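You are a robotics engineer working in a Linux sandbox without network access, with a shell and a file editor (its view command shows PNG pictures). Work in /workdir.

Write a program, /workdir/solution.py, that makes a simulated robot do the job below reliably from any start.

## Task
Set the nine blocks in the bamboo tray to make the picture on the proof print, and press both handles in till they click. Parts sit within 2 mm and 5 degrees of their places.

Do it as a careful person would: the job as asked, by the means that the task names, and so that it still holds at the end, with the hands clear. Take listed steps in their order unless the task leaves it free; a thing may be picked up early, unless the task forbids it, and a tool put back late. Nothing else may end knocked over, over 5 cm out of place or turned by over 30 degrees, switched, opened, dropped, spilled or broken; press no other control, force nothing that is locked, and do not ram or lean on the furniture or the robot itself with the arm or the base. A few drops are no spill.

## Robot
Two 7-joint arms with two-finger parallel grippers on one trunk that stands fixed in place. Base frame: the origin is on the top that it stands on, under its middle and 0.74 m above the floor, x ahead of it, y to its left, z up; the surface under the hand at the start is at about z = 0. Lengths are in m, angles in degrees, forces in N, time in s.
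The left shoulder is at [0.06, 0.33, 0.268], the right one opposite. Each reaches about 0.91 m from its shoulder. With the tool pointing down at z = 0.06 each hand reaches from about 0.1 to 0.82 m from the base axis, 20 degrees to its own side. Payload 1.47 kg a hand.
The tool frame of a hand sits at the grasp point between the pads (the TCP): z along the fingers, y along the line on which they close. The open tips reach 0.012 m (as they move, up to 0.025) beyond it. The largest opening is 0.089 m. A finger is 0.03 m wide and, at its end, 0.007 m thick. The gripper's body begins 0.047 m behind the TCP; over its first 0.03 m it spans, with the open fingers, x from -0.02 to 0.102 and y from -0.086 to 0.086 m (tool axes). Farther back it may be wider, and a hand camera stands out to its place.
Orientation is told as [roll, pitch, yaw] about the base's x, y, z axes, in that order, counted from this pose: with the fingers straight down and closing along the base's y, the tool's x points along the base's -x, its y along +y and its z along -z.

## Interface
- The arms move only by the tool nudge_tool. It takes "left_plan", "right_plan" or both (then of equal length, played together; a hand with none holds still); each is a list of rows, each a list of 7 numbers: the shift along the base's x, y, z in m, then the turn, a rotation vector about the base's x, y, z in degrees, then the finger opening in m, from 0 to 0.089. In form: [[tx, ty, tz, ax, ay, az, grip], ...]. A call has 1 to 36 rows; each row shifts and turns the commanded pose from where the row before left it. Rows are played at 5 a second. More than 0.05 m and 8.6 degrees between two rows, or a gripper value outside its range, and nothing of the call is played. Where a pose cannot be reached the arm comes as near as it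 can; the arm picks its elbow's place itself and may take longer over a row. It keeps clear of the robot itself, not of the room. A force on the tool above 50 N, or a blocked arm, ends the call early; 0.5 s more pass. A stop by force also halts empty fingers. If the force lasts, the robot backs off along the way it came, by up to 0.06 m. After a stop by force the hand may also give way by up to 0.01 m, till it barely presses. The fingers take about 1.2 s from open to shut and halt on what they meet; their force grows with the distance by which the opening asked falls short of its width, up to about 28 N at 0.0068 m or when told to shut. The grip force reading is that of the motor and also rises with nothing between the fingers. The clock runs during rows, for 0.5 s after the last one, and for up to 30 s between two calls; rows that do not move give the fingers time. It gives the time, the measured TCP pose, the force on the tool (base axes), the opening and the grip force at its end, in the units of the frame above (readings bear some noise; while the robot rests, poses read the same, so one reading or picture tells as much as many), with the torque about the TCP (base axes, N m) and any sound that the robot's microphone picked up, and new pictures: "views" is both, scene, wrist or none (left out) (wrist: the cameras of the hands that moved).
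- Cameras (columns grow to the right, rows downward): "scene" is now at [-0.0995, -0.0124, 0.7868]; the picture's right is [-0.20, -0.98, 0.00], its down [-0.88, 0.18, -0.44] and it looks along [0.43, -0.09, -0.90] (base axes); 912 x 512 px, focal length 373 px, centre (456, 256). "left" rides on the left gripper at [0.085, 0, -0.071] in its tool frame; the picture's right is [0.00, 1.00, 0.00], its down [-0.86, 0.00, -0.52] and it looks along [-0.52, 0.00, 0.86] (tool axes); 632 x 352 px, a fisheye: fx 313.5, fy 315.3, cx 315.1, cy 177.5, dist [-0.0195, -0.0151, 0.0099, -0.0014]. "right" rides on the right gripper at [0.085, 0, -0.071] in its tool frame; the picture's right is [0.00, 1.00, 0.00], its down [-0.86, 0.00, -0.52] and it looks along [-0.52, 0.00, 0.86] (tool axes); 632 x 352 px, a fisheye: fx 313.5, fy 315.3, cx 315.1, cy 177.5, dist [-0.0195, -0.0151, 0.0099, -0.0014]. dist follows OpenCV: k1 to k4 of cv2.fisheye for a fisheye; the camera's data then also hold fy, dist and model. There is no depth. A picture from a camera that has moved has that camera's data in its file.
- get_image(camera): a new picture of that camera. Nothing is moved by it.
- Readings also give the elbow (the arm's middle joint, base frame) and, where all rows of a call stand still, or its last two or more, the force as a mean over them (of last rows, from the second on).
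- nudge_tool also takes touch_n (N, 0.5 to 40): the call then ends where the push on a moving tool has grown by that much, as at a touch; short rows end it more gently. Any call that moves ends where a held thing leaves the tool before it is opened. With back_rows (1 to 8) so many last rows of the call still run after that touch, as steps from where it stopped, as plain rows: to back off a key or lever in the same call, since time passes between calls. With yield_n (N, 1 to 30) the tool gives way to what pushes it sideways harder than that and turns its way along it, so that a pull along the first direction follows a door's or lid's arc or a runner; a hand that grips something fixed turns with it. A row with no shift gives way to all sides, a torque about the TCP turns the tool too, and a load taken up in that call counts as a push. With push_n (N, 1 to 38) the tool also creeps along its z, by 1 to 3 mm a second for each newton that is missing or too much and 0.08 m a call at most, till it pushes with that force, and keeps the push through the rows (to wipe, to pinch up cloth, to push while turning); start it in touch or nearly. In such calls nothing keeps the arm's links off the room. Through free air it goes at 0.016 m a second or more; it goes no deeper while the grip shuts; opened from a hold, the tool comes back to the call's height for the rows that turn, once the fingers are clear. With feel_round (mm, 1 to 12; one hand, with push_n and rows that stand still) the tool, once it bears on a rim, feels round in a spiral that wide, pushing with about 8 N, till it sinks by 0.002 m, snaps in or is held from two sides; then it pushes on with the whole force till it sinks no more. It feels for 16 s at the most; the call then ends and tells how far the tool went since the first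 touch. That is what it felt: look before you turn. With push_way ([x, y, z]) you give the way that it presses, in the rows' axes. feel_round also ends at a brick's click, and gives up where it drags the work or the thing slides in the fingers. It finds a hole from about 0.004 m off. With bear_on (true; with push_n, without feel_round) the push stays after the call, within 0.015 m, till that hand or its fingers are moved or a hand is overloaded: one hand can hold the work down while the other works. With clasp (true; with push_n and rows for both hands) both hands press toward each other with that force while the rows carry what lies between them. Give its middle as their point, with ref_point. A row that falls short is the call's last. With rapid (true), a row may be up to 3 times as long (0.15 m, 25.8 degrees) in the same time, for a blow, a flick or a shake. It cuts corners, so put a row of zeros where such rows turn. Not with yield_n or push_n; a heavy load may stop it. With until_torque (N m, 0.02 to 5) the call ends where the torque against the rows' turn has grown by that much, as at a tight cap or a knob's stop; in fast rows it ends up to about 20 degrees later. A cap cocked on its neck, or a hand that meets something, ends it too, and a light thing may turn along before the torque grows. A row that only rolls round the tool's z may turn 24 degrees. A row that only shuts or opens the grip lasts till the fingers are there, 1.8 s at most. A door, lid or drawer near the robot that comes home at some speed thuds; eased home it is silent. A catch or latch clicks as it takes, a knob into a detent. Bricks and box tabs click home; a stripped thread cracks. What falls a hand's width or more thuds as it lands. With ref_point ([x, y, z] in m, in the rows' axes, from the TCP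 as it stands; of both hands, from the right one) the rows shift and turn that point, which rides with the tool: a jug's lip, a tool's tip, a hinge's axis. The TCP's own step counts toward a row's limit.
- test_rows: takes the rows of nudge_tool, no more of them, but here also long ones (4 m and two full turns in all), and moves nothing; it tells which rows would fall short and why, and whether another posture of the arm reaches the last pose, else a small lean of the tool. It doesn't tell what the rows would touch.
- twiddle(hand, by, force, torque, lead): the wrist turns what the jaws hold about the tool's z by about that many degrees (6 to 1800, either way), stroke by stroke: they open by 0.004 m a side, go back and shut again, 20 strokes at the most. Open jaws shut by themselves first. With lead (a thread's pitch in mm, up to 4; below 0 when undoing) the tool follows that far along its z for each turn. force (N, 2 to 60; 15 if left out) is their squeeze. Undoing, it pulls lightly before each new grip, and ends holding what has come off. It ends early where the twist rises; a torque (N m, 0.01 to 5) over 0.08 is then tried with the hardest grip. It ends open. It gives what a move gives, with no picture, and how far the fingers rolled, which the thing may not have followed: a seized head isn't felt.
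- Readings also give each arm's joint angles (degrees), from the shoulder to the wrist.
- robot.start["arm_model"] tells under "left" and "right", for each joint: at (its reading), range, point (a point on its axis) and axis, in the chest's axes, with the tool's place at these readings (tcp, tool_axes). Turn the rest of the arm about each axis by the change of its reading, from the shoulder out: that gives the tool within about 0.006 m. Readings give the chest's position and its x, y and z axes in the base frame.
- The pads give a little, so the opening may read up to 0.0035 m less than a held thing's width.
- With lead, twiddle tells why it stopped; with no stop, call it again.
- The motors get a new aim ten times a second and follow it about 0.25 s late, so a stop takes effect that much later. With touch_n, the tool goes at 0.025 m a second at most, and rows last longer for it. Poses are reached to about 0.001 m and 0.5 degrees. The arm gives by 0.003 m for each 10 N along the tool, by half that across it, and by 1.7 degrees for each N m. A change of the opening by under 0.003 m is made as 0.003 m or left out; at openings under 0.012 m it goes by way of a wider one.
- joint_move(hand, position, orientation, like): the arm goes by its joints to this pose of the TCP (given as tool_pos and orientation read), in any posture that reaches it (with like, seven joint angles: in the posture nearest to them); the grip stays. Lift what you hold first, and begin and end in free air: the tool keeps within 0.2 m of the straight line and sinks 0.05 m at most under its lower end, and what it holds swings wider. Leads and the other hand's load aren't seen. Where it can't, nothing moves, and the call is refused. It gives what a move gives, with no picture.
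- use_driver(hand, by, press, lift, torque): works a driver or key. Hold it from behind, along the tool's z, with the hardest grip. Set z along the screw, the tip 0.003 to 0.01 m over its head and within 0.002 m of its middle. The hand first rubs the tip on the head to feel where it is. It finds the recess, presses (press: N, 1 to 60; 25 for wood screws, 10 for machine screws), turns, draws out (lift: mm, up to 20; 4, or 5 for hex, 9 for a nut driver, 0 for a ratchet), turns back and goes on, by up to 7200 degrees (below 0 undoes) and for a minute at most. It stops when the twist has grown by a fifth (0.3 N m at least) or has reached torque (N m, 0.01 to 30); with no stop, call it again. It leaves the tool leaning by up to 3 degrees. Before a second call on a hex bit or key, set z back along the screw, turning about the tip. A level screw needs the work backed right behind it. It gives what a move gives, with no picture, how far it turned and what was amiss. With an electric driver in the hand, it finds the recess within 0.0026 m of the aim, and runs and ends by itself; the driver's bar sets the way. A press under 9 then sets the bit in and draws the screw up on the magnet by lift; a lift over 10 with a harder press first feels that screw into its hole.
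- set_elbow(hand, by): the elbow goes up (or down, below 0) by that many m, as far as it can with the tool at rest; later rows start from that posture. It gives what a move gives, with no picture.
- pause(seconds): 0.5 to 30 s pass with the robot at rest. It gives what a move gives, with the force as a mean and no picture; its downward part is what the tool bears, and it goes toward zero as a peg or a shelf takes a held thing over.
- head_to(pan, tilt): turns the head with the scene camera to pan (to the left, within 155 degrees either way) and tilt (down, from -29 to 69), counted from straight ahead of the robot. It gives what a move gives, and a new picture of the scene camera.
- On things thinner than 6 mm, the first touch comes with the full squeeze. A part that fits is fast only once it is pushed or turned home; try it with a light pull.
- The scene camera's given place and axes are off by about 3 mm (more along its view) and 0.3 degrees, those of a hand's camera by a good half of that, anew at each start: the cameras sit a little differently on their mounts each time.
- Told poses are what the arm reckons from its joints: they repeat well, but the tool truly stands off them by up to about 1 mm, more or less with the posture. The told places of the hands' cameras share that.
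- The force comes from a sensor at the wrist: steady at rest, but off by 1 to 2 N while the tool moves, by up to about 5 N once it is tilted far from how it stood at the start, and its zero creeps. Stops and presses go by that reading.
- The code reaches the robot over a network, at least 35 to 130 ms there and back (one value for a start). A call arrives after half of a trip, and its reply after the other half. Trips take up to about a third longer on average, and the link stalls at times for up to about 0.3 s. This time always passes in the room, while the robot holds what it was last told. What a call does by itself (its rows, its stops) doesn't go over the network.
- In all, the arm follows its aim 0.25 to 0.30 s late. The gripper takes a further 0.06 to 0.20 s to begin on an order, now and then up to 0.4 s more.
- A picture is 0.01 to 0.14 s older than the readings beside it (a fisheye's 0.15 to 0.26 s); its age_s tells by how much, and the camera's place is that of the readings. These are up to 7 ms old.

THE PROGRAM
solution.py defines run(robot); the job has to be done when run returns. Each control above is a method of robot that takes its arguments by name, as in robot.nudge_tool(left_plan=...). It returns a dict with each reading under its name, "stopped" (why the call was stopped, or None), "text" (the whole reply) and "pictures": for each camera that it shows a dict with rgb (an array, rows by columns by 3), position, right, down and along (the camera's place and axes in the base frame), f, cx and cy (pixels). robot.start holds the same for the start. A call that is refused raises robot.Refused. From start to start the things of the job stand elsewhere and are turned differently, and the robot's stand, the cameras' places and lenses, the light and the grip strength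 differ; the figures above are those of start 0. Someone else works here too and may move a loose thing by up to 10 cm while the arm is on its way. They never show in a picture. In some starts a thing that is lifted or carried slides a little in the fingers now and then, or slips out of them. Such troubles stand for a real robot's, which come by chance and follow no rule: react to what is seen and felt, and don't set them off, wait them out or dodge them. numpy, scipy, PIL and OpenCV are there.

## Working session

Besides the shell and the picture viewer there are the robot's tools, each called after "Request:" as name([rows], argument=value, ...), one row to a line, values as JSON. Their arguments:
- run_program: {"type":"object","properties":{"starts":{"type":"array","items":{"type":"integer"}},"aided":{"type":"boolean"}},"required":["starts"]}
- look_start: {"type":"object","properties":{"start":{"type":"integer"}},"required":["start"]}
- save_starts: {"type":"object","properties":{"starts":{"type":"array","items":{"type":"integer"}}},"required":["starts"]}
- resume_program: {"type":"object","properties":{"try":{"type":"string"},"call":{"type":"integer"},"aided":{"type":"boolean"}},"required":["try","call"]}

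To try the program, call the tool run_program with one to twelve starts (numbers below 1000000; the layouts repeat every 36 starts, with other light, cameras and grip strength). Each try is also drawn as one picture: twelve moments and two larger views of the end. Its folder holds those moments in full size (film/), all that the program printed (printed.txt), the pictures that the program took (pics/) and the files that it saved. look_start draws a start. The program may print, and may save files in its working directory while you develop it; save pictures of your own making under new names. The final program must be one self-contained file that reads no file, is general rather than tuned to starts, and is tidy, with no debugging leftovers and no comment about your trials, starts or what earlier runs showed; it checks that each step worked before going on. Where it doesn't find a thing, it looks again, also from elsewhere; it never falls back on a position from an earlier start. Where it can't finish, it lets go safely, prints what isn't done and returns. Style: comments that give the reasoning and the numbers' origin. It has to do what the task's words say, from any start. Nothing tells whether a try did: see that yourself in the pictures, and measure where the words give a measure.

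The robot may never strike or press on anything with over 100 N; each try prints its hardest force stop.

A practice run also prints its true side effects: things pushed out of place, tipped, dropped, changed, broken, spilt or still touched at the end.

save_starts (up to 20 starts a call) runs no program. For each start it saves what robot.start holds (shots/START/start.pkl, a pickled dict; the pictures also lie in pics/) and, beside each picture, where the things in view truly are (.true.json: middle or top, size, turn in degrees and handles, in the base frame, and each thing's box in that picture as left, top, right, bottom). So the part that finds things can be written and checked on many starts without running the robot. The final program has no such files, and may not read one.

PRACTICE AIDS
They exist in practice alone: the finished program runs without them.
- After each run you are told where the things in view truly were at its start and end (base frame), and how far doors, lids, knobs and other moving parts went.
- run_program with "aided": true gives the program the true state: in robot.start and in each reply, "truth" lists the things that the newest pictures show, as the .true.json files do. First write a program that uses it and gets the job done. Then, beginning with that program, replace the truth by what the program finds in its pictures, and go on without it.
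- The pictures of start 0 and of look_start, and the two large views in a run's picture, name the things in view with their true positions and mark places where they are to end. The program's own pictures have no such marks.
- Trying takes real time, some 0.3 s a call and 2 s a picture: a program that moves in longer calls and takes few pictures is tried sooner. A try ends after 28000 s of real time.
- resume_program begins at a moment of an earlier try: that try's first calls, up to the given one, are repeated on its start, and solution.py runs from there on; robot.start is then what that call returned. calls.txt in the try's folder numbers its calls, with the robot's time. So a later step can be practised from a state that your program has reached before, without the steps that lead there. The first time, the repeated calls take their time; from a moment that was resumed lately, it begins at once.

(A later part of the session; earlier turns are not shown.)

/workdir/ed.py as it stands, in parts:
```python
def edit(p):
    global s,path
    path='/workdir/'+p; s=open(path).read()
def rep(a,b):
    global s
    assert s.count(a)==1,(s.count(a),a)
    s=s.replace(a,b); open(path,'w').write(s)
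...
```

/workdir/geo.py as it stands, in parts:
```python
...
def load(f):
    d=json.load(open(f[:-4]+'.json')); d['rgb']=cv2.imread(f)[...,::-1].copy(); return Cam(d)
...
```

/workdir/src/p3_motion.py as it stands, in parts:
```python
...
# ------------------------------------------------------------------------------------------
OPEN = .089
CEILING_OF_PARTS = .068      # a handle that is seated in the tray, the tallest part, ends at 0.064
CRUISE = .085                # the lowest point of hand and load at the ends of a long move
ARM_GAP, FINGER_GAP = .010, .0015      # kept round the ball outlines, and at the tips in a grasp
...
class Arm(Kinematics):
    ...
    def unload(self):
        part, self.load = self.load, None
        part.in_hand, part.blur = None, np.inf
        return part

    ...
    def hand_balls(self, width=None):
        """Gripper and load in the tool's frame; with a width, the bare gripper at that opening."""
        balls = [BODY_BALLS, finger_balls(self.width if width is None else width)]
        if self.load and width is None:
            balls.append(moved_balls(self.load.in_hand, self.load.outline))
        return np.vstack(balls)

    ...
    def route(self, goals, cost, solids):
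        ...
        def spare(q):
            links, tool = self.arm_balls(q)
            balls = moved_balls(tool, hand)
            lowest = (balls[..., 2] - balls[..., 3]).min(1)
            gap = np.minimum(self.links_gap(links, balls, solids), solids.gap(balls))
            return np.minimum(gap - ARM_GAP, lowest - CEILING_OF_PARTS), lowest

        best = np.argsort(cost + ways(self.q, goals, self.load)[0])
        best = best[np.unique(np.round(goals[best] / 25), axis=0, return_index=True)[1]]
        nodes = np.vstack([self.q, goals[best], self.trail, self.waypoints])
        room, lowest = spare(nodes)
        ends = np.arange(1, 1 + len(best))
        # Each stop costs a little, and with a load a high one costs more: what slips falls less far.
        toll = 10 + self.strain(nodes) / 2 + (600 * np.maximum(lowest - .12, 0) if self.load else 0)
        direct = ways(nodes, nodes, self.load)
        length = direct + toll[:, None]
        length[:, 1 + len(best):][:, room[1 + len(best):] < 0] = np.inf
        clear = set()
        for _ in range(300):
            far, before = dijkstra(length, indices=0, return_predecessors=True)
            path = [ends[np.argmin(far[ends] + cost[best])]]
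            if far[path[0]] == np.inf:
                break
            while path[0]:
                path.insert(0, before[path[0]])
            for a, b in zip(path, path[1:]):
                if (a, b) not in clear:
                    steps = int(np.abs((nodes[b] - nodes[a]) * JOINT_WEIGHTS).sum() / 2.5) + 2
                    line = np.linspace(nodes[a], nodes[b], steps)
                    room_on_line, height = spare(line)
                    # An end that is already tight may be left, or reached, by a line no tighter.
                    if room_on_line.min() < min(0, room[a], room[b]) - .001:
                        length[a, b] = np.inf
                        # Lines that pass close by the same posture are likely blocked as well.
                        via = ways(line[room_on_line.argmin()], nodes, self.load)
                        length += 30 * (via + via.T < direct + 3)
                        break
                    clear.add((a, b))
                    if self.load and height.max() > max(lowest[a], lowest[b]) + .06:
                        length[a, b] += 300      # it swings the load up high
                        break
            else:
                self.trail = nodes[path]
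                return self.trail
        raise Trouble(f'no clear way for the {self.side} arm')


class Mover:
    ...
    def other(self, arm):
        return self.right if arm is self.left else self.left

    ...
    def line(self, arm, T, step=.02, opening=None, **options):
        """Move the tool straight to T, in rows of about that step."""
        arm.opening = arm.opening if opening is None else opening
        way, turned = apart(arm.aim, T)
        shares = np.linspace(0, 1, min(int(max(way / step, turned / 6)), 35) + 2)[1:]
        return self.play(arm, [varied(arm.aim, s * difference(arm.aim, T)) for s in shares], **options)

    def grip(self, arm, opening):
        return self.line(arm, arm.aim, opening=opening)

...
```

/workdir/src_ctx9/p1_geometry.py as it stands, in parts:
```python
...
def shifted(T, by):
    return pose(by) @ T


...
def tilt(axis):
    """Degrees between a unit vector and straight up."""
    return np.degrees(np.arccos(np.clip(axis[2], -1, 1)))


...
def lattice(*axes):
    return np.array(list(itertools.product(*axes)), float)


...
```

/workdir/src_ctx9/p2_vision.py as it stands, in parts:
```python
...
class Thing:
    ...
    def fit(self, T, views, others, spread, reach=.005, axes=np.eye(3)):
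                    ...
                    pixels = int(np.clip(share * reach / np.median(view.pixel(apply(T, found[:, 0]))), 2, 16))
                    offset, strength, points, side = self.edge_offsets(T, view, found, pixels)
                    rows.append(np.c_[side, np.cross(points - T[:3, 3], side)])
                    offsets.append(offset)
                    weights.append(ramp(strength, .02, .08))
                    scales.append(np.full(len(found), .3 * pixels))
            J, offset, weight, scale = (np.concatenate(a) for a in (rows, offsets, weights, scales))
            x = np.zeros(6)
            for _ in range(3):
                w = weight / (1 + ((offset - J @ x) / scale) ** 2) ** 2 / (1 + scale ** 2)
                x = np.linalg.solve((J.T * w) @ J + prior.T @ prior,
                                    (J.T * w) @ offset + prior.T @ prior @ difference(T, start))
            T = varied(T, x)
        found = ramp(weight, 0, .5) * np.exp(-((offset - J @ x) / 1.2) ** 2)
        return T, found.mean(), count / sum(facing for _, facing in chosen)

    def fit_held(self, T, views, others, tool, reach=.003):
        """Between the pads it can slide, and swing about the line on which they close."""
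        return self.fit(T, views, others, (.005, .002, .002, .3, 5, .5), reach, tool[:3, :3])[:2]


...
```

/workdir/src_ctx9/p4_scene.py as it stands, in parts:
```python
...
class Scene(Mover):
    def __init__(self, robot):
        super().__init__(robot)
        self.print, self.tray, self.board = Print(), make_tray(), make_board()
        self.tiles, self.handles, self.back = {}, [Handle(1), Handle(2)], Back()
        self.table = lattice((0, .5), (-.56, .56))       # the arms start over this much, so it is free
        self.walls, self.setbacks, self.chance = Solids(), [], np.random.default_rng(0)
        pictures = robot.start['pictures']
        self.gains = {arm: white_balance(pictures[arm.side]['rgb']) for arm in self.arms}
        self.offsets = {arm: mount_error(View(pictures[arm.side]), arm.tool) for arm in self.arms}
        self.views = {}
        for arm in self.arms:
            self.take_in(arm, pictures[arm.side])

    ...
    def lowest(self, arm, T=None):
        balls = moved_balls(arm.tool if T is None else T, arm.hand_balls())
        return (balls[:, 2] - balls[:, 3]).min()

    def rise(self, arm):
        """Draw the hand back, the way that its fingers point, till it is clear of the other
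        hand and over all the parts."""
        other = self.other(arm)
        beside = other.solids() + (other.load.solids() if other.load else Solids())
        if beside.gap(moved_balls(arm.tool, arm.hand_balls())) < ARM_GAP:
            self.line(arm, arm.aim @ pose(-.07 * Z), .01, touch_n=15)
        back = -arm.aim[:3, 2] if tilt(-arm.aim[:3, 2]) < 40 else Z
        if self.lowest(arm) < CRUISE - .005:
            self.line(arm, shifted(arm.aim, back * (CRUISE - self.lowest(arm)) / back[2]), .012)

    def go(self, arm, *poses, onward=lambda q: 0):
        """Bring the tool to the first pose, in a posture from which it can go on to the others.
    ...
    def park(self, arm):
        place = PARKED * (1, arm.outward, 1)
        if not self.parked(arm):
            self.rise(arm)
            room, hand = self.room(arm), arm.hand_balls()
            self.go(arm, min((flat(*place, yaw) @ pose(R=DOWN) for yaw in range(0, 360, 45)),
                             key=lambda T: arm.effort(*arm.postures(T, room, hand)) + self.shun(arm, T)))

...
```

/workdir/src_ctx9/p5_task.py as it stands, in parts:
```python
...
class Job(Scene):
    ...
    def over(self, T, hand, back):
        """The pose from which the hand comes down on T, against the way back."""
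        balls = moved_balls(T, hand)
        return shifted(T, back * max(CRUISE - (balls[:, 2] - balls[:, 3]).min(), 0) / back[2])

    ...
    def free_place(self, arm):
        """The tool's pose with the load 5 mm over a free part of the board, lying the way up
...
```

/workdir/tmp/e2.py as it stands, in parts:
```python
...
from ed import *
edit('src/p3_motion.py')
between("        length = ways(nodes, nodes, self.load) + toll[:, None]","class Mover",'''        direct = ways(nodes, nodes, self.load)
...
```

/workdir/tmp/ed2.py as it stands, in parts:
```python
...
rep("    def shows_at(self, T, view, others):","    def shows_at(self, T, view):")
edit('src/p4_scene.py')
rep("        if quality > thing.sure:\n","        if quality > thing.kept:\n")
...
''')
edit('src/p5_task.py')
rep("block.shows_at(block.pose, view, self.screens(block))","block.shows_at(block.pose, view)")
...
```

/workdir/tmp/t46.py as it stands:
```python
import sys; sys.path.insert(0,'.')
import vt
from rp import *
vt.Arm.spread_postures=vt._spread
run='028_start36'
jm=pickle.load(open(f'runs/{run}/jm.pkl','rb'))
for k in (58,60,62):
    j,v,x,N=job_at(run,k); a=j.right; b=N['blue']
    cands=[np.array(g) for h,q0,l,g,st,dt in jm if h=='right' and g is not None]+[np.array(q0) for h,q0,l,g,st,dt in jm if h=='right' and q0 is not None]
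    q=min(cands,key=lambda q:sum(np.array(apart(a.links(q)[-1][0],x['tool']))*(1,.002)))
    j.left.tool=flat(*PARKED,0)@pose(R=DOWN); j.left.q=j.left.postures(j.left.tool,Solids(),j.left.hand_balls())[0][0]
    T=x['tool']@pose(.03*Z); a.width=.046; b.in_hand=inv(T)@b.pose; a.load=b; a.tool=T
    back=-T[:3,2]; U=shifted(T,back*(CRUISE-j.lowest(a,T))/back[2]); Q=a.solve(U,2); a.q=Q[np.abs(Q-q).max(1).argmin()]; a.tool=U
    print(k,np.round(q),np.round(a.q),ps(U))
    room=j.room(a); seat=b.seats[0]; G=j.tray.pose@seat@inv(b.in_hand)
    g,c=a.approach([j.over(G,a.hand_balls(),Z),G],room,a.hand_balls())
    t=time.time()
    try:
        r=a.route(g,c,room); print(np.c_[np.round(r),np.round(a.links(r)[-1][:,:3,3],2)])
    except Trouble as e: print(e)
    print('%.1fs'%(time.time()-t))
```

View /workdir/tmp/o.png

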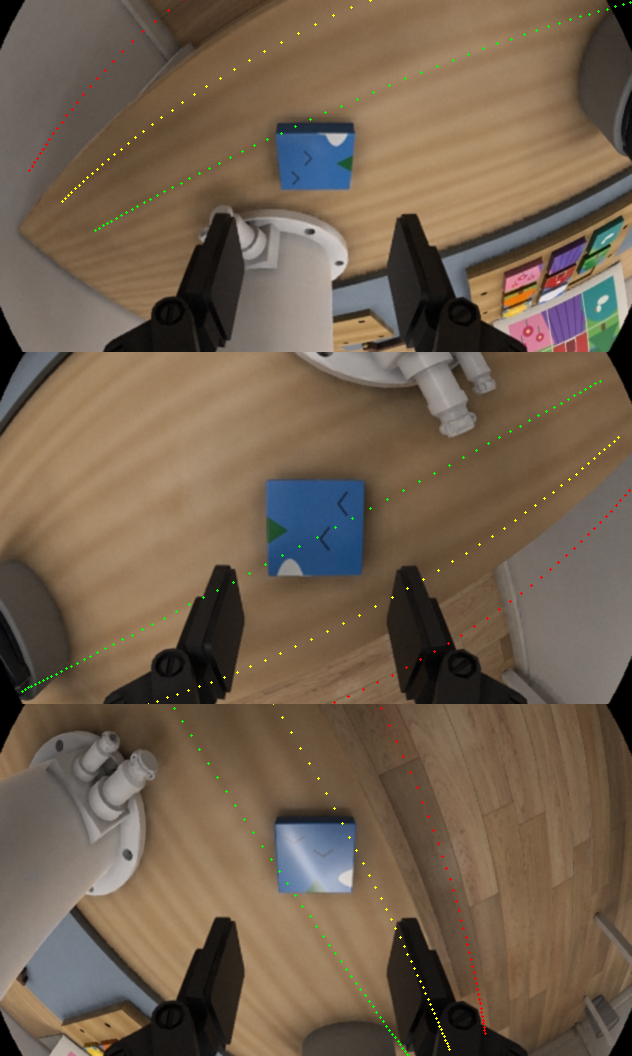

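```bash
cd /workdir && cat > tmp/e3.py <<'EOF'
import sys; sys.path.insert(0,'.')
from ed import *
edit('src/p3_motion.py')
rep("""            return np.minimum(gap - ARM_GAP, lowest - CEILING_OF_PARTS), lowest
""","""            # A load that slips behind the robot's feet would miss the table, and fall to the floor.
            fall = lowest + TABLE_HEIGHT * (tool[:, 0, 3] < -.09)
            return np.minimum(gap - ARM_GAP, lowest - CEILING_OF_PARTS), fall
""")
rep("        room, lowest = spare(nodes)\n","        room, fall = spare(nodes)\n")
rep("(600 * np.maximum(lowest - .12, 0) if self.load else 0)","(600 * np.maximum(fall - .12, 0) if self.load else 0)")
rep("room_on_line, height = spare(line)","room_on_line, fall_on_line = spare(line)")
rep("""                    if self.load and height.max() > max(lowest[a], lowest[b]) + .06:
                        length[a, b] += 300      # it swings the load up high
                        break
""","""                    if self.load and (higher := fall_on_line.max() - max(fall[a], fall[b])) > .06:
                        length[a, b] += 200 + 1500 * higher
                        break
""")
rep("OPEN = .089\n","OPEN = .089\nTABLE_HEIGHT = .74\n")
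edit('src/p4_scene.py')
rep("""        self.table = lattice((0, .5), (-.56, .56))       # the arms start over this much, so it is free
""","""        # Less the margins of note_walls, this is the room that the arms start in.
        self.table = lattice((0, .5), (-.56, .56))
""")
EOF
python3 tmp/e3.py; OMP_NUM_THREADS=1 python3 tmp/t48.py;  OMP_NUM_THREADS=1 python3 tmp/t46.py
```

```text
58 [  46.  -35.   83.  145. -151.  -60.   42.] [  38.  -77.   68.  160. -128.  -85.   86.] (-0.0553 -0.2294 0.1158 y151.7 t167.6)
trail
[[  38.    -77.     68.    160.   -128.    -85.     86.     -0.06   -0.23    0.12   12.  ]
 [ -43.    -61.     64.    154.   -111.    -58.   -114.      0.28   -0.13    0.13   21.  ]
 [ -67.    -29.     88.    132.   -138.    -61.    -42.      0.27   -0.12    0.14    8.  ]
 [ -85.    -33.    113.    117.   -127.    -54.    -90.      0.32   -0.      0.12   12.  ]]
2.4s
near
[[  38.    -77.     68.    160.   -128.    -85.     86.     -0.06   -0.23    0.12   12.  ]
 [ -43.    -61.     64.    154.   -111.    -58.   -114.      0.28   -0.13    0.13   21.  ]
 [ -67.    -29.     88.    132.   -138.    -61.    -42.      0.27   -0.12    0.14    8.  ]
 [ -85.    -33.    113.    117.   -127.    -54.    -90.      0.32   -0.      0.12   12.  ]]
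1.6s
60 [  33.  -40.   95.  139. -149.  -65.  -50.] [  33.  -36.   92.  139. -151.  -65.  -52.] (-0.0862 -0.2083 0.1189 y-27.0 t158.2)
no clear way for the right arm
11.3s
near
[[  33.    -36.     92.    139.   -151.    -65.    -52.     -0.09   -0.21    0.12   22.  ]
 [  35.    -43.     88.    128.   -135.    -57.    -69.     -0.2    -0.12    0.13    8.  ]
 [  78.    -31.     19.    160.   -162.    -50.   -126.     -0.     -0.2     0.14    4.  ]
 [  59.    -11.    -10.    144.   -164.    -52.     18.      0.14   -0.13    0.16   15.  ]
 [  68.     15.    -36.    124.   -136.    -38.     90.      0.32   -0.01    0.12   22.  ]]
11.0s
58 [  58.  -26.   72.  150. -155.  -53.  136.] [  60.  -31.   66.  153. -154.  -56.  130.] (-0.0553 -0.2294 0.1158 y151.7 t167.6)
no clear way for the right arm
15.8s
60 [  33.  -40.   95.  139. -149.  -65.  -50.] [  33.  -36.   92.  139. -151.  -65.  -52.] (-0.0862 -0.2083 0.1189 y-27.0 t158.2)
no clear way for the right arm
14.5s
62 [  74.  -30.   47.  158. -149.  -49.   34.] [  72.  -29.   50.  156. -150.  -49.   36.] (-0.0779 -0.2155 0.1144 y-118.5 t178.7)
[[  72.    -29.     50.    156.   -150.    -49.     36.     -0.08   -0.22    0.11]
 [  59.    -11.    -10.    144.   -164.    -52.     18.      0.14   -0.13    0.16]
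 [  74.     30.    -32.    100.   -160.    -54.   -146.      0.32    0.01    0.11]]
0.5s
```

```bash
cd /workdir && grep -n "blue\|TROUBLE" runs/028_start36/log.txt | cut -c1-230 | head -40; python3 - <<'EOF'
import json,glob
import numpy as np
rows=[]
for s in range(36):
    for f in glob.glob(f'shots/{s}/pics/*.true.json')+glob.glob(f'shots/{s}/*.true.json'):
        d=json.load(open(f))
        L=d if isinstance(d,list) else d.get('things',d)
        for t in L:
            if isinstance(t,dict) and ('block' in t['name'] or 'handle' in t['name']):
                c=t.get('centre') or t.get('middle') or t.get('top')
                if c[0]<.08: rows.append((s,t['name'],tuple(np.round(c,3).tolist())))
for r in sorted(set(rows)): print(r)
EOF
```

```text
5:  36.6 view 4 call 15 right eye [ 0.352 -0.22   0.324] 9.0s found board(0.2594 -0.3398 0.0210 y-90.1 t0.0) found blue(-0.0069 -0.2013 0.0062 y150.8 t0.2)err 2.1 0.7 0.2 yaw -0.2 tilt 0 found green(0.2441 -0.2119 0.0174 y82.6 t0.
42: 188.7 == PICK blue
46: 200.9   close_on right blue (-0.0098 -0.2013 0.0066 y150.3 t0.9) err -0.8 0.7 0.6 yaw -0.7 tilt 0 cost 96 yaw -0 lean 12 at [-0.    -0.005  0.024] open 0.060
47: 207.1   TROUBLE the fingers missed the block in row 1, column 1
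134: 504.5 == PICK blue
136: 518.9   TROUBLE joint_move was refused: it found no way there; nothing moved
137: 528.3 view 56 call 358 right eye [-0.084 -0.158  0.174] 1.0s MOVED 47 blue(-0.0276 -0.2444 0.0062 y151.8 t0.4)err -0.6 0.6 0.2 yaw -0.2 tilt 0
139: 528.3   TROUBLE joint_move was refused: it found no way there; nothing moved
142: 542.8   close_on right blue (-0.0279 -0.2449 0.0060 y151.9 t0.2) err -0.9 0.1 -0.0 yaw -0.1 tilt 0 cost 136 yaw -90 lean 12 at [ 0.013 -0.     0.024] open 0.060
143: 551.7   TROUBLE no clear way for the right arm
144: 551.7   SET ASIDE blue
145: 551.7   TROUBLE no clear way for the right arm
146: 551.7   TROUBLE no clear way for the right arm
147: 551.7   TROUBLE no clear way for the right arm
148: 591.5 == PICK blue
151: 606.6   close_on right blue (-0.0435 -0.2370 0.0062 y151.8 t1.0) err -0.5 0.0 0.2 yaw -0.2 tilt 0 cost 232 yaw 90 lean 24 at [0.018 0.    0.025] open 0.060
152: 614.8   TROUBLE no clear way for the right arm
153: 614.8   SET ASIDE blue
154: 614.8   TROUBLE no clear way for the right arm
155: 614.8   TROUBLE no clear way for the right arm
156: 614.8   TROUBLE no clear way for the right arm
157: 654.6 == PICK blue
159: 654.6   TROUBLE joint_move was refused: it found no way there; nothing moved
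162: 668.4   close_on right blue (-0.0767 -0.2175 0.0064 y151.4 t0.9) err -0.7 0.5 0.4 yaw -0.6 tilt 0 cost 0 yaw -0 lean 0 at [0.    0.    0.022] open 0.060
170: 704.5   SEAT blue err -1.7 -0.0 -0.8 yaw -0.1 tilt 0
186: 879.4   TROUBLE no clear way for the right arm
(0, 'blue picture block', (-0.01, -0.202, 0.006))
(1, 'green picture block', (0.036, -0.183, 0.006))
(3, 'blue picture block', (0.052, -0.19, 0.006))
(4, 'blue picture block', (0.043, -0.192, 0.006))
(4, 'yellow picture block', (0.044, 0.143, 0.006))
(9, 'purple picture block', (0.023, 0.112, 0.006))
(10, 'orange picture block', (0.051, 0.162, 0.006))
(17, 'pink picture block', (0.053, 0.158, 0.006))
(21, 'white picture block', (0.025, 0.159, 0.006))
(28, 'blue picture block', (0.066, -0.182, 0.006))
(29, 'yellow picture block', (0.056, 0.178, 0.006))
(31, 'green picture block', (-0.001, -0.206, 0.006))
(32, 'purple picture block', (0.029, -0.118, 0.006))
```

```bash
cd /workdir && sed -n 180,192p runs/028_start36/log.txt | cut -c1-250; cat > tmp/e4.py <<'EOF'
import sys; sys.path.insert(0,'.')
from ed import *
edit('src/p4_scene.py')
rep("""    def rise(self, arm):
""","""    def lifted(self, arm, height):
        \"\"\"The aim moved till the lowest point is that high, along the fingers if they are steep.\"\"\"
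        back = -arm.aim[:3, 2] if tilt(-arm.aim[:3, 2]) < 40 else Z
        return shifted(arm.aim, back * (height - self.lowest(arm)) / back[2])

    def rise(self, arm):
""")
rep("""        back = -arm.aim[:3, 2] if tilt(-arm.aim[:3, 2]) < 40 else Z
        if self.lowest(arm) < CRUISE - .005:
            self.line(arm, shifted(arm.aim, back * (CRUISE - self.lowest(arm)) / back[2]), .012)
""","""        if self.lowest(arm) < CRUISE - .005:
            self.line(arm, self.lifted(arm, CRUISE), .012)
""")
edit('src/p5_task.py')
rep("""        for _ in range(3):
            with contextlib.suppress(Trouble):
                self.park(self.other(arm))
                T = self.free_place(arm)
                self.go(arm, self.over(T, arm.hand_balls(), Z), T)
                break
        self.line(arm, shifted(arm.aim, -self.lowest(arm) * Z), .003, touch_n=3)
        self.grip(arm, arm.unload().release)
""","""        for _ in range(3):
            with contextlib.suppress(Trouble):
                self.park(self.other(arm))
                T = self.free_place(arm)
                self.go(arm, self.over(T, arm.hand_balls(), Z), T)
                T = shifted(arm.aim, -self.lowest(arm) * Z)
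                break
        else:
            T = self.lifted(arm, 0)
        self.line(arm, T, .003, touch_n=3)
        self.grip(arm, arm.unload().release)
""")
EOF
python3 tmp/e4.py; cat src/p2_vision.py | sed -n 1,330p
```

```text
 848.8 view 69 call 497 left eye [0.217 0.024 0.232] 0.3s
 848.8   in hand change [ 0.8  1.6 -0.   0.  -1.7  0. ] err -0.7 -0.9 -2.6 yaw -1.0 tilt 45 tray (0.2644 -0.0491 0.0260 y-89.9 t0.4)
 848.8   close_on left handle 1 (0.3213 -0.1009 0.1074 y91.0 t44.9) err -0.7 -0.9 -2.6 yaw -1.0 tilt 45 cost 0 yaw 0 lean 0 at [-0.     0.02   0.033] open 0.030
 866.3   handed; width 0.0141 F [ 0.2 -0.3 -0.1]
 872.6 view 70 call 510 left eye [0.369 0.06  0.21 ] 0.1s
 879.4   touch z 0.0815 off [-0.8 -0.2  0.8  0.2  0.  -0. ] F [-0.2 -0.6 -0.2] True
 879.4   TROUBLE no clear way for the right arm
 887.9 view 71 call 519 right eye [ 0.343 -0.113  0.194] 0.1s
 889.3 view 72 call 521 left eye [0.368 0.057 0.152] 0.1s
 889.3   in hand change [-1.4 -1.9  2.4 -0.   0.3  0. ] err -1.9 2.4 -3.2 yaw 0.2 tilt 0 tray (0.2648 -0.0493 0.0255 y-89.8 t0.2)
 889.3   in hand change [ 0.2  1.1 -0.8  0.   0.2  0.1] err -1.7 1.4 -2.5 yaw 0.0 tilt 0 tray (0.2648 -0.0493 0.0255 y-89.8 t0.2)
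 889.3   OFF [ 1.96  1.39  0.8  -0.19  0.46  0.22]
 895.5   touch z 0.0795 off [-0.1 -0.1 -2.5 -0.1  0.3  0.3] F [-0.2 -0.7  0.1] True
# ------------------------------------------------------------------------------------------
# Pictures
# ------------------------------------------------------------------------------------------
CELL = .002                  # m a pixel in the top views that are searched
WOOD = np.array([.21, -.30])             # the table's log(red / green) and log(blue / green)
BRIGHTER = np.ones(3) / np.sqrt(3)
FAR = .0016                  # m a pixel: the parts can't be told beyond that,
SHARP = .0012                # and one that doesn't show within this is not there


def chroma(rgb):
    """log(red / green) and log(blue / green): shade drops out. The 8 calms the noise of dark pixels."""
    return np.log((rgb[..., ::2] + 8) / (rgb[..., 1:2] + 8))


def ramp(value, low, high):
    return np.clip((value - low) / (high - low), 0, 1).astype(np.float32)


def vividness(rgb):
    """0 for the colours of board, walls, table and tray, which lie on one line of chroma from
    bluish grey to bamboo; 1 for paint that is well off that line."""
    return ramp(np.linalg.norm(off_line(chroma(rgb), (-.08, .12), (.28, -.52)), axis=-1), .09, .22)


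def off_line(points, a, b):
    way = np.subtract(b, a)
    return points - a - np.clip((points - a) @ way / (way @ way), 0, 1)[..., None] * way


def brownness(rgb):
    """1 for the handles' red brown, which lies a little to the red side of that line."""
    red, blue = chroma(rgb).transpose(2, 0, 1)
    off = red + .7 * blue
    return ramp(off, .03, .11) * ramp(off, .40, .30) * ramp(red, .05, .12)


def blurred(image, sigma):
    return cv2.GaussianBlur(image, (0, 0), sigma)


def white_balance(rgb):
    """Gains that give the table, the commonest colour near WOOD, its usual colour."""
    rgb = blurred(np.float32(rgb), 1)[::3, ::3]
    colours, wood = chroma(rgb[rgb[..., 1] > 50]), WOOD
    for radius in (.15, .1, .06, .04, .04):
        near = colours[np.linalg.norm(colours - wood, axis=1) < radius]
        wood = np.median(near, 0) if len(near) else wood
    return np.exp(np.insert(WOOD - wood, 1, 0))


class View:
    """A picture from a hand's fisheye camera, with the parts of the robot that block its sight."""

    def __init__(self, picture, gains=(1, 1, 1), offset=(0, 0, 0), blocked=Solids()):
        self.rgb = blurred(picture['rgb'] * np.float32(gains), .6)
        axes = np.transpose([picture[name] for name in ('right', 'down', 'along')])
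        self.pose = pose(picture['position'], axes) @ pose(offset)
        self.blocked = blocked
        self.focal = np.float32([picture['f'], picture['fy']])
        self.centre = np.float32([picture['cx'], picture['cy']]) - .5     # OpenCV counts from a pixel's middle
        self.bend = np.float32([*picture['dist'][::-1], 1])

    @property
    def eye(self):
        return self.pose[:3, 3]

    def changed(self, **attributes):
        view = copy.copy(self)
        vars(view).pop('handles_alone', None)
        vars(view).update(attributes)
        return view

    def handles_alone(self):
        """This view with red brown black and all else white; shadows don't show in it. The
        nearer it is, the more of the grain can be blurred away."""
        calm = blurred(self.rgb, np.clip(.21 / self.eye[2], .7, 1.4))
        return self.changed(rgb=np.dstack([255 * (1 - blurred(brownness(calm), .8))] * 3))

    def project(self, points):
        c = np.float32((points - self.eye) @ self.pose[:3, :3])
        radius = np.hypot(c[..., 0], c[..., 1]) + np.float32(1e-9)
        angle = np.arctan2(radius, c[..., 2])
        stretch = angle * np.polyval(self.bend, np.minimum(angle, 1.5) ** 2) / radius
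        return self.centre + self.focal * stretch[..., None] * c[..., :2]

    def frames(self, points):
        """Which points lie in the picture, whose corners outside the image circle are black."""
        uv, size = self.project(points), np.array(self.rgb.shape[1::-1])
        return ((uv > 3) & (uv < size - 4)).all(-1) & (
            np.linalg.norm(uv - self.centre, axis=-1) < size[0] / 2 - 6)

    def sees(self, points, others=Solids()):
        return self.frames(points) & ~(self.blocked + others).hide(self.eye, points)

    def sample(self, points, image=None):
        """The image's values at points (rows, columns, 3)."""
        return cv2.remap(self.rgb if image is None else image, self.project(points), None, cv2.INTER_LINEAR)

    def pixel(self, points):
        """The size of a pixel, in m, at the distance of the points."""
        return np.linalg.norm(points - self.eye, axis=-1) / self.focal[0]

    def blur(self, point):
        """The length of a pixel on a level face at that point."""
        return self.pixel(point) / max(unit(self.eye - point)[2], .1)

    def at_height(self, point, z):
        """The point at height z that is seen in line with the given one."""
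        return self.eye + (point - self.eye) * (z - self.eye[2]) / (point[2] - self.eye[2])


class TopView:
    """A view redrawn on a level plane: rows run along y, columns along x."""

    def __init__(self, view, z, others):
        reach = np.clip(2.2 * view.eye[2], .35, .5)         # beyond that the view is too slanted
        steps = np.arange(-reach, reach, CELL)
        self.points = np.dstack([*np.meshgrid(view.eye[0] + steps, view.eye[1] + steps),
                                 np.full((len(steps),) * 2, z)])
        coarse = self.points[2::4, 2::4]
        seen = view.sees(coarse.reshape(-1, 3), others).reshape(coarse.shape[:2])
        seen &= np.linalg.norm(coarse[..., :2] - view.eye[:2], axis=-1) < reach
        seen = cv2.resize(np.uint8(seen), (len(steps),) * 2, interpolation=cv2.INTER_NEAREST)
        x, y, w, h = cv2.boundingRect(seen) if seen.any() else (0, 0, 8, 8)
        self.points, self.seen = self.points[y:y + h, x:x + w], seen[y:y + h, x:x + w]
        self.rgb = view.sample(self.points, blurred(view.rgb, .4 * CELL * view.focal[0] / view.eye[2]))

    def relative_light(self):
        """Brightness as a share of what is usual within some 6 cm."""
        light = self.rgb.mean(-1)
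        light = np.where(self.seen, light, np.median(light[self.seen > 0]) if self.seen.any() else 1)
        return light / (cv2.medianBlur(np.uint8(np.clip(light, 1, 255)), 61))

    def edge_field(self):
        """Edges as vectors of twice their angle, so that their sign doesn't matter. Their
        length levels off for steps over a tenth, which wood grain doesn't reach."""
        gy, gx = np.gradient(np.log(self.rgb + 8), axis=(0, 1))
        field = np.dstack([(gx ** 2 - gy ** 2).sum(-1), (2 * gx * gy).sum(-1)])
        return blurred(field / ((gx ** 2 + gy ** 2).sum(-1, keepdims=True) + .06 ** 2), 1.2)

    def peaks(self, feature, stencil, yaws, count, spacing):
        """The level poses at which a stencil matches a feature image best, with their scores.
        stencil(yaw) gives a square image."""
        feature = np.float32(np.atleast_3d(feature) * cv2.erode(self.seen, np.ones((3, 3)))[..., None])
        rim = [len(stencil(0)) // 2] * 4
        feature = cv2.copyMakeBorder(feature, *rim, cv2.BORDER_CONSTANT)
        scores = np.array([cv2.matchTemplate(feature, np.float32(stencil(yaw)), cv2.TM_CCORR) for yaw in yaws])
        best, which = scores.max(0), scores.argmax(0)
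        found = []
        for _ in range(count):
            _, score, _, (column, row) = cv2.minMaxLoc(best)
            found.append((score, flat(*self.points[row, column], yaws[which[row, column]])))
            cv2.circle(best, (column, row), int(spacing / CELL), 0, -1)
        return found


def stencil_points(reach, yaw):
    """The cells of a square stencil, in the frame of a thing that is turned by yaw."""
    steps = np.arange(-int(reach / CELL), int(reach / CELL) + 1) * CELL
    return apply(turn(Z, -yaw), np.dstack([*np.meshgrid(steps, steps), np.zeros((len(steps),) * 2)]))


def contrast_stencil(inside, around):
    return inside / inside.sum() - around / around.sum()


# ------------------------------------------------------------------------------------------
# Things, and how their edges are fitted to pictures
# ------------------------------------------------------------------------------------------
def marks(points, facing, across, step=(0, 0, 0), beyond=(0, 0, 0)):
    """Points on edges, as (n, 5, 3): the point; the normal of its face; the way across the edge
    within that face; the colour step that way (zero if not known); and the normal of the face
    beyond, where the edge is a box's."""
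    return np.stack(np.broadcast_arrays(points, facing, across, step, beyond), 1).astype(float)


def along_edge(middle, way, half, spacing):
    """Points along an edge, short of its ends, where other edges would disturb them."""
    half -= min(.003, half / 3)
    return middle + np.linspace(-half, half, int(2 * half / spacing) + 2)[:, None] * way


def box_marks(middle, half, spacing, step=(0, 0, 0)):
    found = []
    for facing, across in itertools.product(np.vstack([np.eye(3), -np.eye(3)]), repeat=2):
        way = np.cross(facing, across)
        if way.any():
            points = along_edge(middle + (facing + across) * half, way, np.abs(way) @ half, spacing)
            found.append(marks(points, facing, across, step, across))
    return np.vstack(found)


def hole_marks(x):
    outward = np.array([apply(turn(Z, angle), X) for angle in range(0, 360, 30)])
    return np.vstack([marks(middle + HOLE_R * outward, Z, outward, BRIGHTER)
                      for middle in lattice((-x, x), (-HOLE_Y, HOLE_Y), [0])])


class Thing:
    """boxes and marks are in the thing's own frame; pose is None until it is found."""
    rounding = 0.
    heart = np.zeros(3)      # the middle of its bulk
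    sure, kept = .65, .6     # the quality of a check that counts as a find, and as seen again where it was

    def __init__(self, name, boxes, edge_marks):
        self.name, self.boxes, self.marks = name, boxes, edge_marks
        self.pose = self.seen_in = self.in_hand = None
        self.seat = None             # its pose in the tray's frame, once it sits there
        self.missing = True          # not yet found, or not where it was last seen
        self.blur = np.inf           # that of the view which the pose is from
        self.outline = dots(np.vstack([
            apply(at, lattice(*(np.linspace(-h, h, min(int(h / .005), 10) + 2) for h in half))) for at, half in boxes]))

    def solids(self, grown=0., T=None):
        return Solids(moved_boxes(self.pose if T is None else T,
                                  [(at, half + grown) for at, half in self.boxes]))

    def settled(self, T, view, supports, most):
        """One picture gives distance less well than direction: so slide the thing along the
        line of sight, by that much at most, to the lowest place that its supports allow."""
        poses = np.array([pose(view.at_height(T[:3, 3], z), T[:3, :3])
                          for z in T[2, 3] + np.arange(-most, most, .0005)])
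        lowest = np.argmax(supports.headroom(apply(poses, self.outline[:, :3])) > -.0003)
        return poses[lowest] if lowest else T

    def showing(self, T, eye):
        """The marks that face the eye. Where a box shows the face beyond as a mere sliver,
        its two edges can't be told apart, and only the outer one is kept."""
        to_eye = unit(apply(inv(T), eye) - self.marks[:, 0])
        facing, beyond = (self.marks[:, 1] * to_eye).sum(1), (self.marks[:, 4] * to_eye).sum(1)
        outline = beyond < 0
        return np.where(outline, facing > 0, np.where(beyond > 0, np.minimum(facing, beyond) > .25, facing > .15))

    def sightlines(self, T, view, chosen):
        """The marks' points and the directions across them as the view sees them."""
        points, facing, across = apply(T, chosen[:, 0]), *(chosen[:, k] @ T[:3, :3].T for k in (1, 2))
        way = np.cross(facing, across)
        side = unit(np.cross(points - view.eye, way))
        side *= np.sign((side * across).sum(1, keepdims=True))
        return points + self.rounding * side, side, way

    def visible(self, T, view, others):
        chosen = self.marks[self.showing(T, view.eye)]
        points, side, _ = self.sightlines(T, view, chosen)
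        beside = 2 * side * view.pixel(points)[:, None]
        return chosen[view.sees(points + beside, others) & view.sees(points - beside, others)], len(chosen)

    def edge_offsets(self, T, view, chosen, reach):
        """How many pixels off each mark the picture's edge lies, and how strong it is (its
        step per pixel as a share of the brightness). Near edges are favoured."""
        points, side, way = self.sightlines(T, view, chosen)
        pixel = view.pixel(points)[:, None, None]
        steps = np.arange(-reach - 2, reach + 3)
        across = points[:, None] + pixel * steps[:, None] * side[:, None]
        colours = sum(view.sample(across + k * pixel * way[:, None]) for k in (-1.5, 0, 1.5))
        change = (colours[:, 2:] - colours[:, :-2]) / 2 / (colours.mean((1, 2), keepdims=True) + 60)
        step = chosen[:, None, 3]
        strength = np.where(step.any(-1), (change * step).sum(-1), np.linalg.norm(change, axis=-1))
        before, here, after = strength[:, :-2], strength[:, 1:-1], strength[:, 2:]
        crest = (here >= before) & (here > after) & (here > 0)
        best = np.argmax(crest * np.sqrt(np.abs(here)) * np.exp(-(steps[2:-2] / reach) ** 2), 1)
        before, here, after, crest = (a[np.arange(len(best)), best] for a in (before, here, after, crest))
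        offset = best - reach + (after - before) / (2 * np.maximum(2 * here - before - after, 1e-9))
        return np.where(crest, offset, 0), crest * here, points, side / pixel[:, 0]

    def fit(self, T, views, others, spread, reach=.005, axes=np.eye(3)):
        """Move T until the marks lie on the pictures' edges. spread is how far T may be off,
        along (m) and about (degrees) the axes. Returns the pose, the share of the visible marks
        that found their edge, and the share of the marks that are visible."""
        start = T
        prior = np.kron(np.eye(2), axes).T / np.r_[spread[:3], np.radians(spread[3:])][:, None]
        for k, share in enumerate((1, 1, .7, .5, .35, .25, 0, 0, 0)):
            if k % 3 == 0:
                chosen = [self.visible(T, view, others) for view in views]
                count = sum(len(found) for found, _ in chosen)
                if count < 12:
                    return start, 0., 0.
            rows, offsets, weights, scales = [], [], [], []
            for view, (found, _) in zip(views, chosen):
                if len(found):
                    pixels = int(np.clip(share * reach / np.median(view.pixel(apply(T, found[:, 0]))), 2, 16))
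                    offset, strength, points, side = self.edge_offsets(T, view, found, pixels)
                    rows.append(np.c_[side, np.cross(points - T[:3, 3], side)])
                    offsets.append(offset)
                    weights.append(ramp(strength, .02, .08))
                    scales.append(np.full(len(found), .3 * pixels))
            J, offset, weight, scale = (np.concatenate(a) for a in (rows, offsets, weights, scales))
            x = np.zeros(6)
            for _ in range(3):
                w = weight / (1 + ((offset - J @ x) / scale) ** 2) ** 2 / (1 + scale ** 2)
                x = np.linalg.solve((J.T * w) @ J + prior.T @ prior,
                                    (J.T * w) @ offset + prior.T @ prior @ difference(T, start))
            T = varied(T, x)
        found = ramp(weight, 0, .5) * np.exp(-((offset - J @ x) / 1.2) ** 2)
        return T, found.mean(), count / sum(facing for _, facing in chosen)

    def fit_held(self, T, views, others, tool, reach=.003):
        """Between the pads it can slide, and swing about the line on which they close."""
        return self.fit(T, views, others, (.005, .002, .002, .3, 5, .5), reach, tool[:3, :3])[:2]


def mount_error(view, tool):
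    """How far a camera sits off its told place, in its own axes. The open fingers show it:
    they are at a known place, and their outline is black on anything else."""
    edges = [((-.0141, .0444, -.006), Z, .016, -Y, -X), ((0, .0444, .0111), X, .012, -Y, Z),
             ((.0146, .0522, .003), Z, .007, X, Y), ((.0146, .0530, -.017), Z, .009, X, Y)]
    one = np.vstack([marks(along_edge(np.array(middle), way, half, .001), facing, across, BRIGHTER)
                     for middle, way, half, facing, across in edges])
    mirror = np.array([[1, -1, 1]] * 3 + [[1, 1, 1]] * 2)
    fingers = Thing('fingers', finger_boxes(.089), np.vstack([one, one * mirror]))
    outline = view.changed(rgb=np.minimum(view.rgb.max(-1, keepdims=True), 110).repeat(3, -1))
    T, support, _ = fingers.fit(tool, [outline], Solids(), (.003, .003, .003, .01, .01, .01), .006)
    return (tool - T)[:3, 3] @ view.pose[:3, :3] * (support > .6)


class Plate(Thing):
    """The tray or the board: it lies about level, and is known by its outline and holes."""

    def __init__(self, name, boxes, edge_marks, height, lookalikes, blue):
        super().__init__(name, boxes, edge_marks)
        self.height, self.lookalikes, self.blue = height, lookalikes, blue
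        self.own_marks, self.cargo = edge_marks, []      # the boxes of what sits in it, in its own frame

    def fill(self, parts):
        """What sits in it hides some edges and shows others: a pocket's near rim stands out
        against a block's side."""
        self.cargo = [box for part in parts for box in part.solids(.0015, part.seat).boxes]
        self.marks = np.vstack([self.own_marks] + [
```

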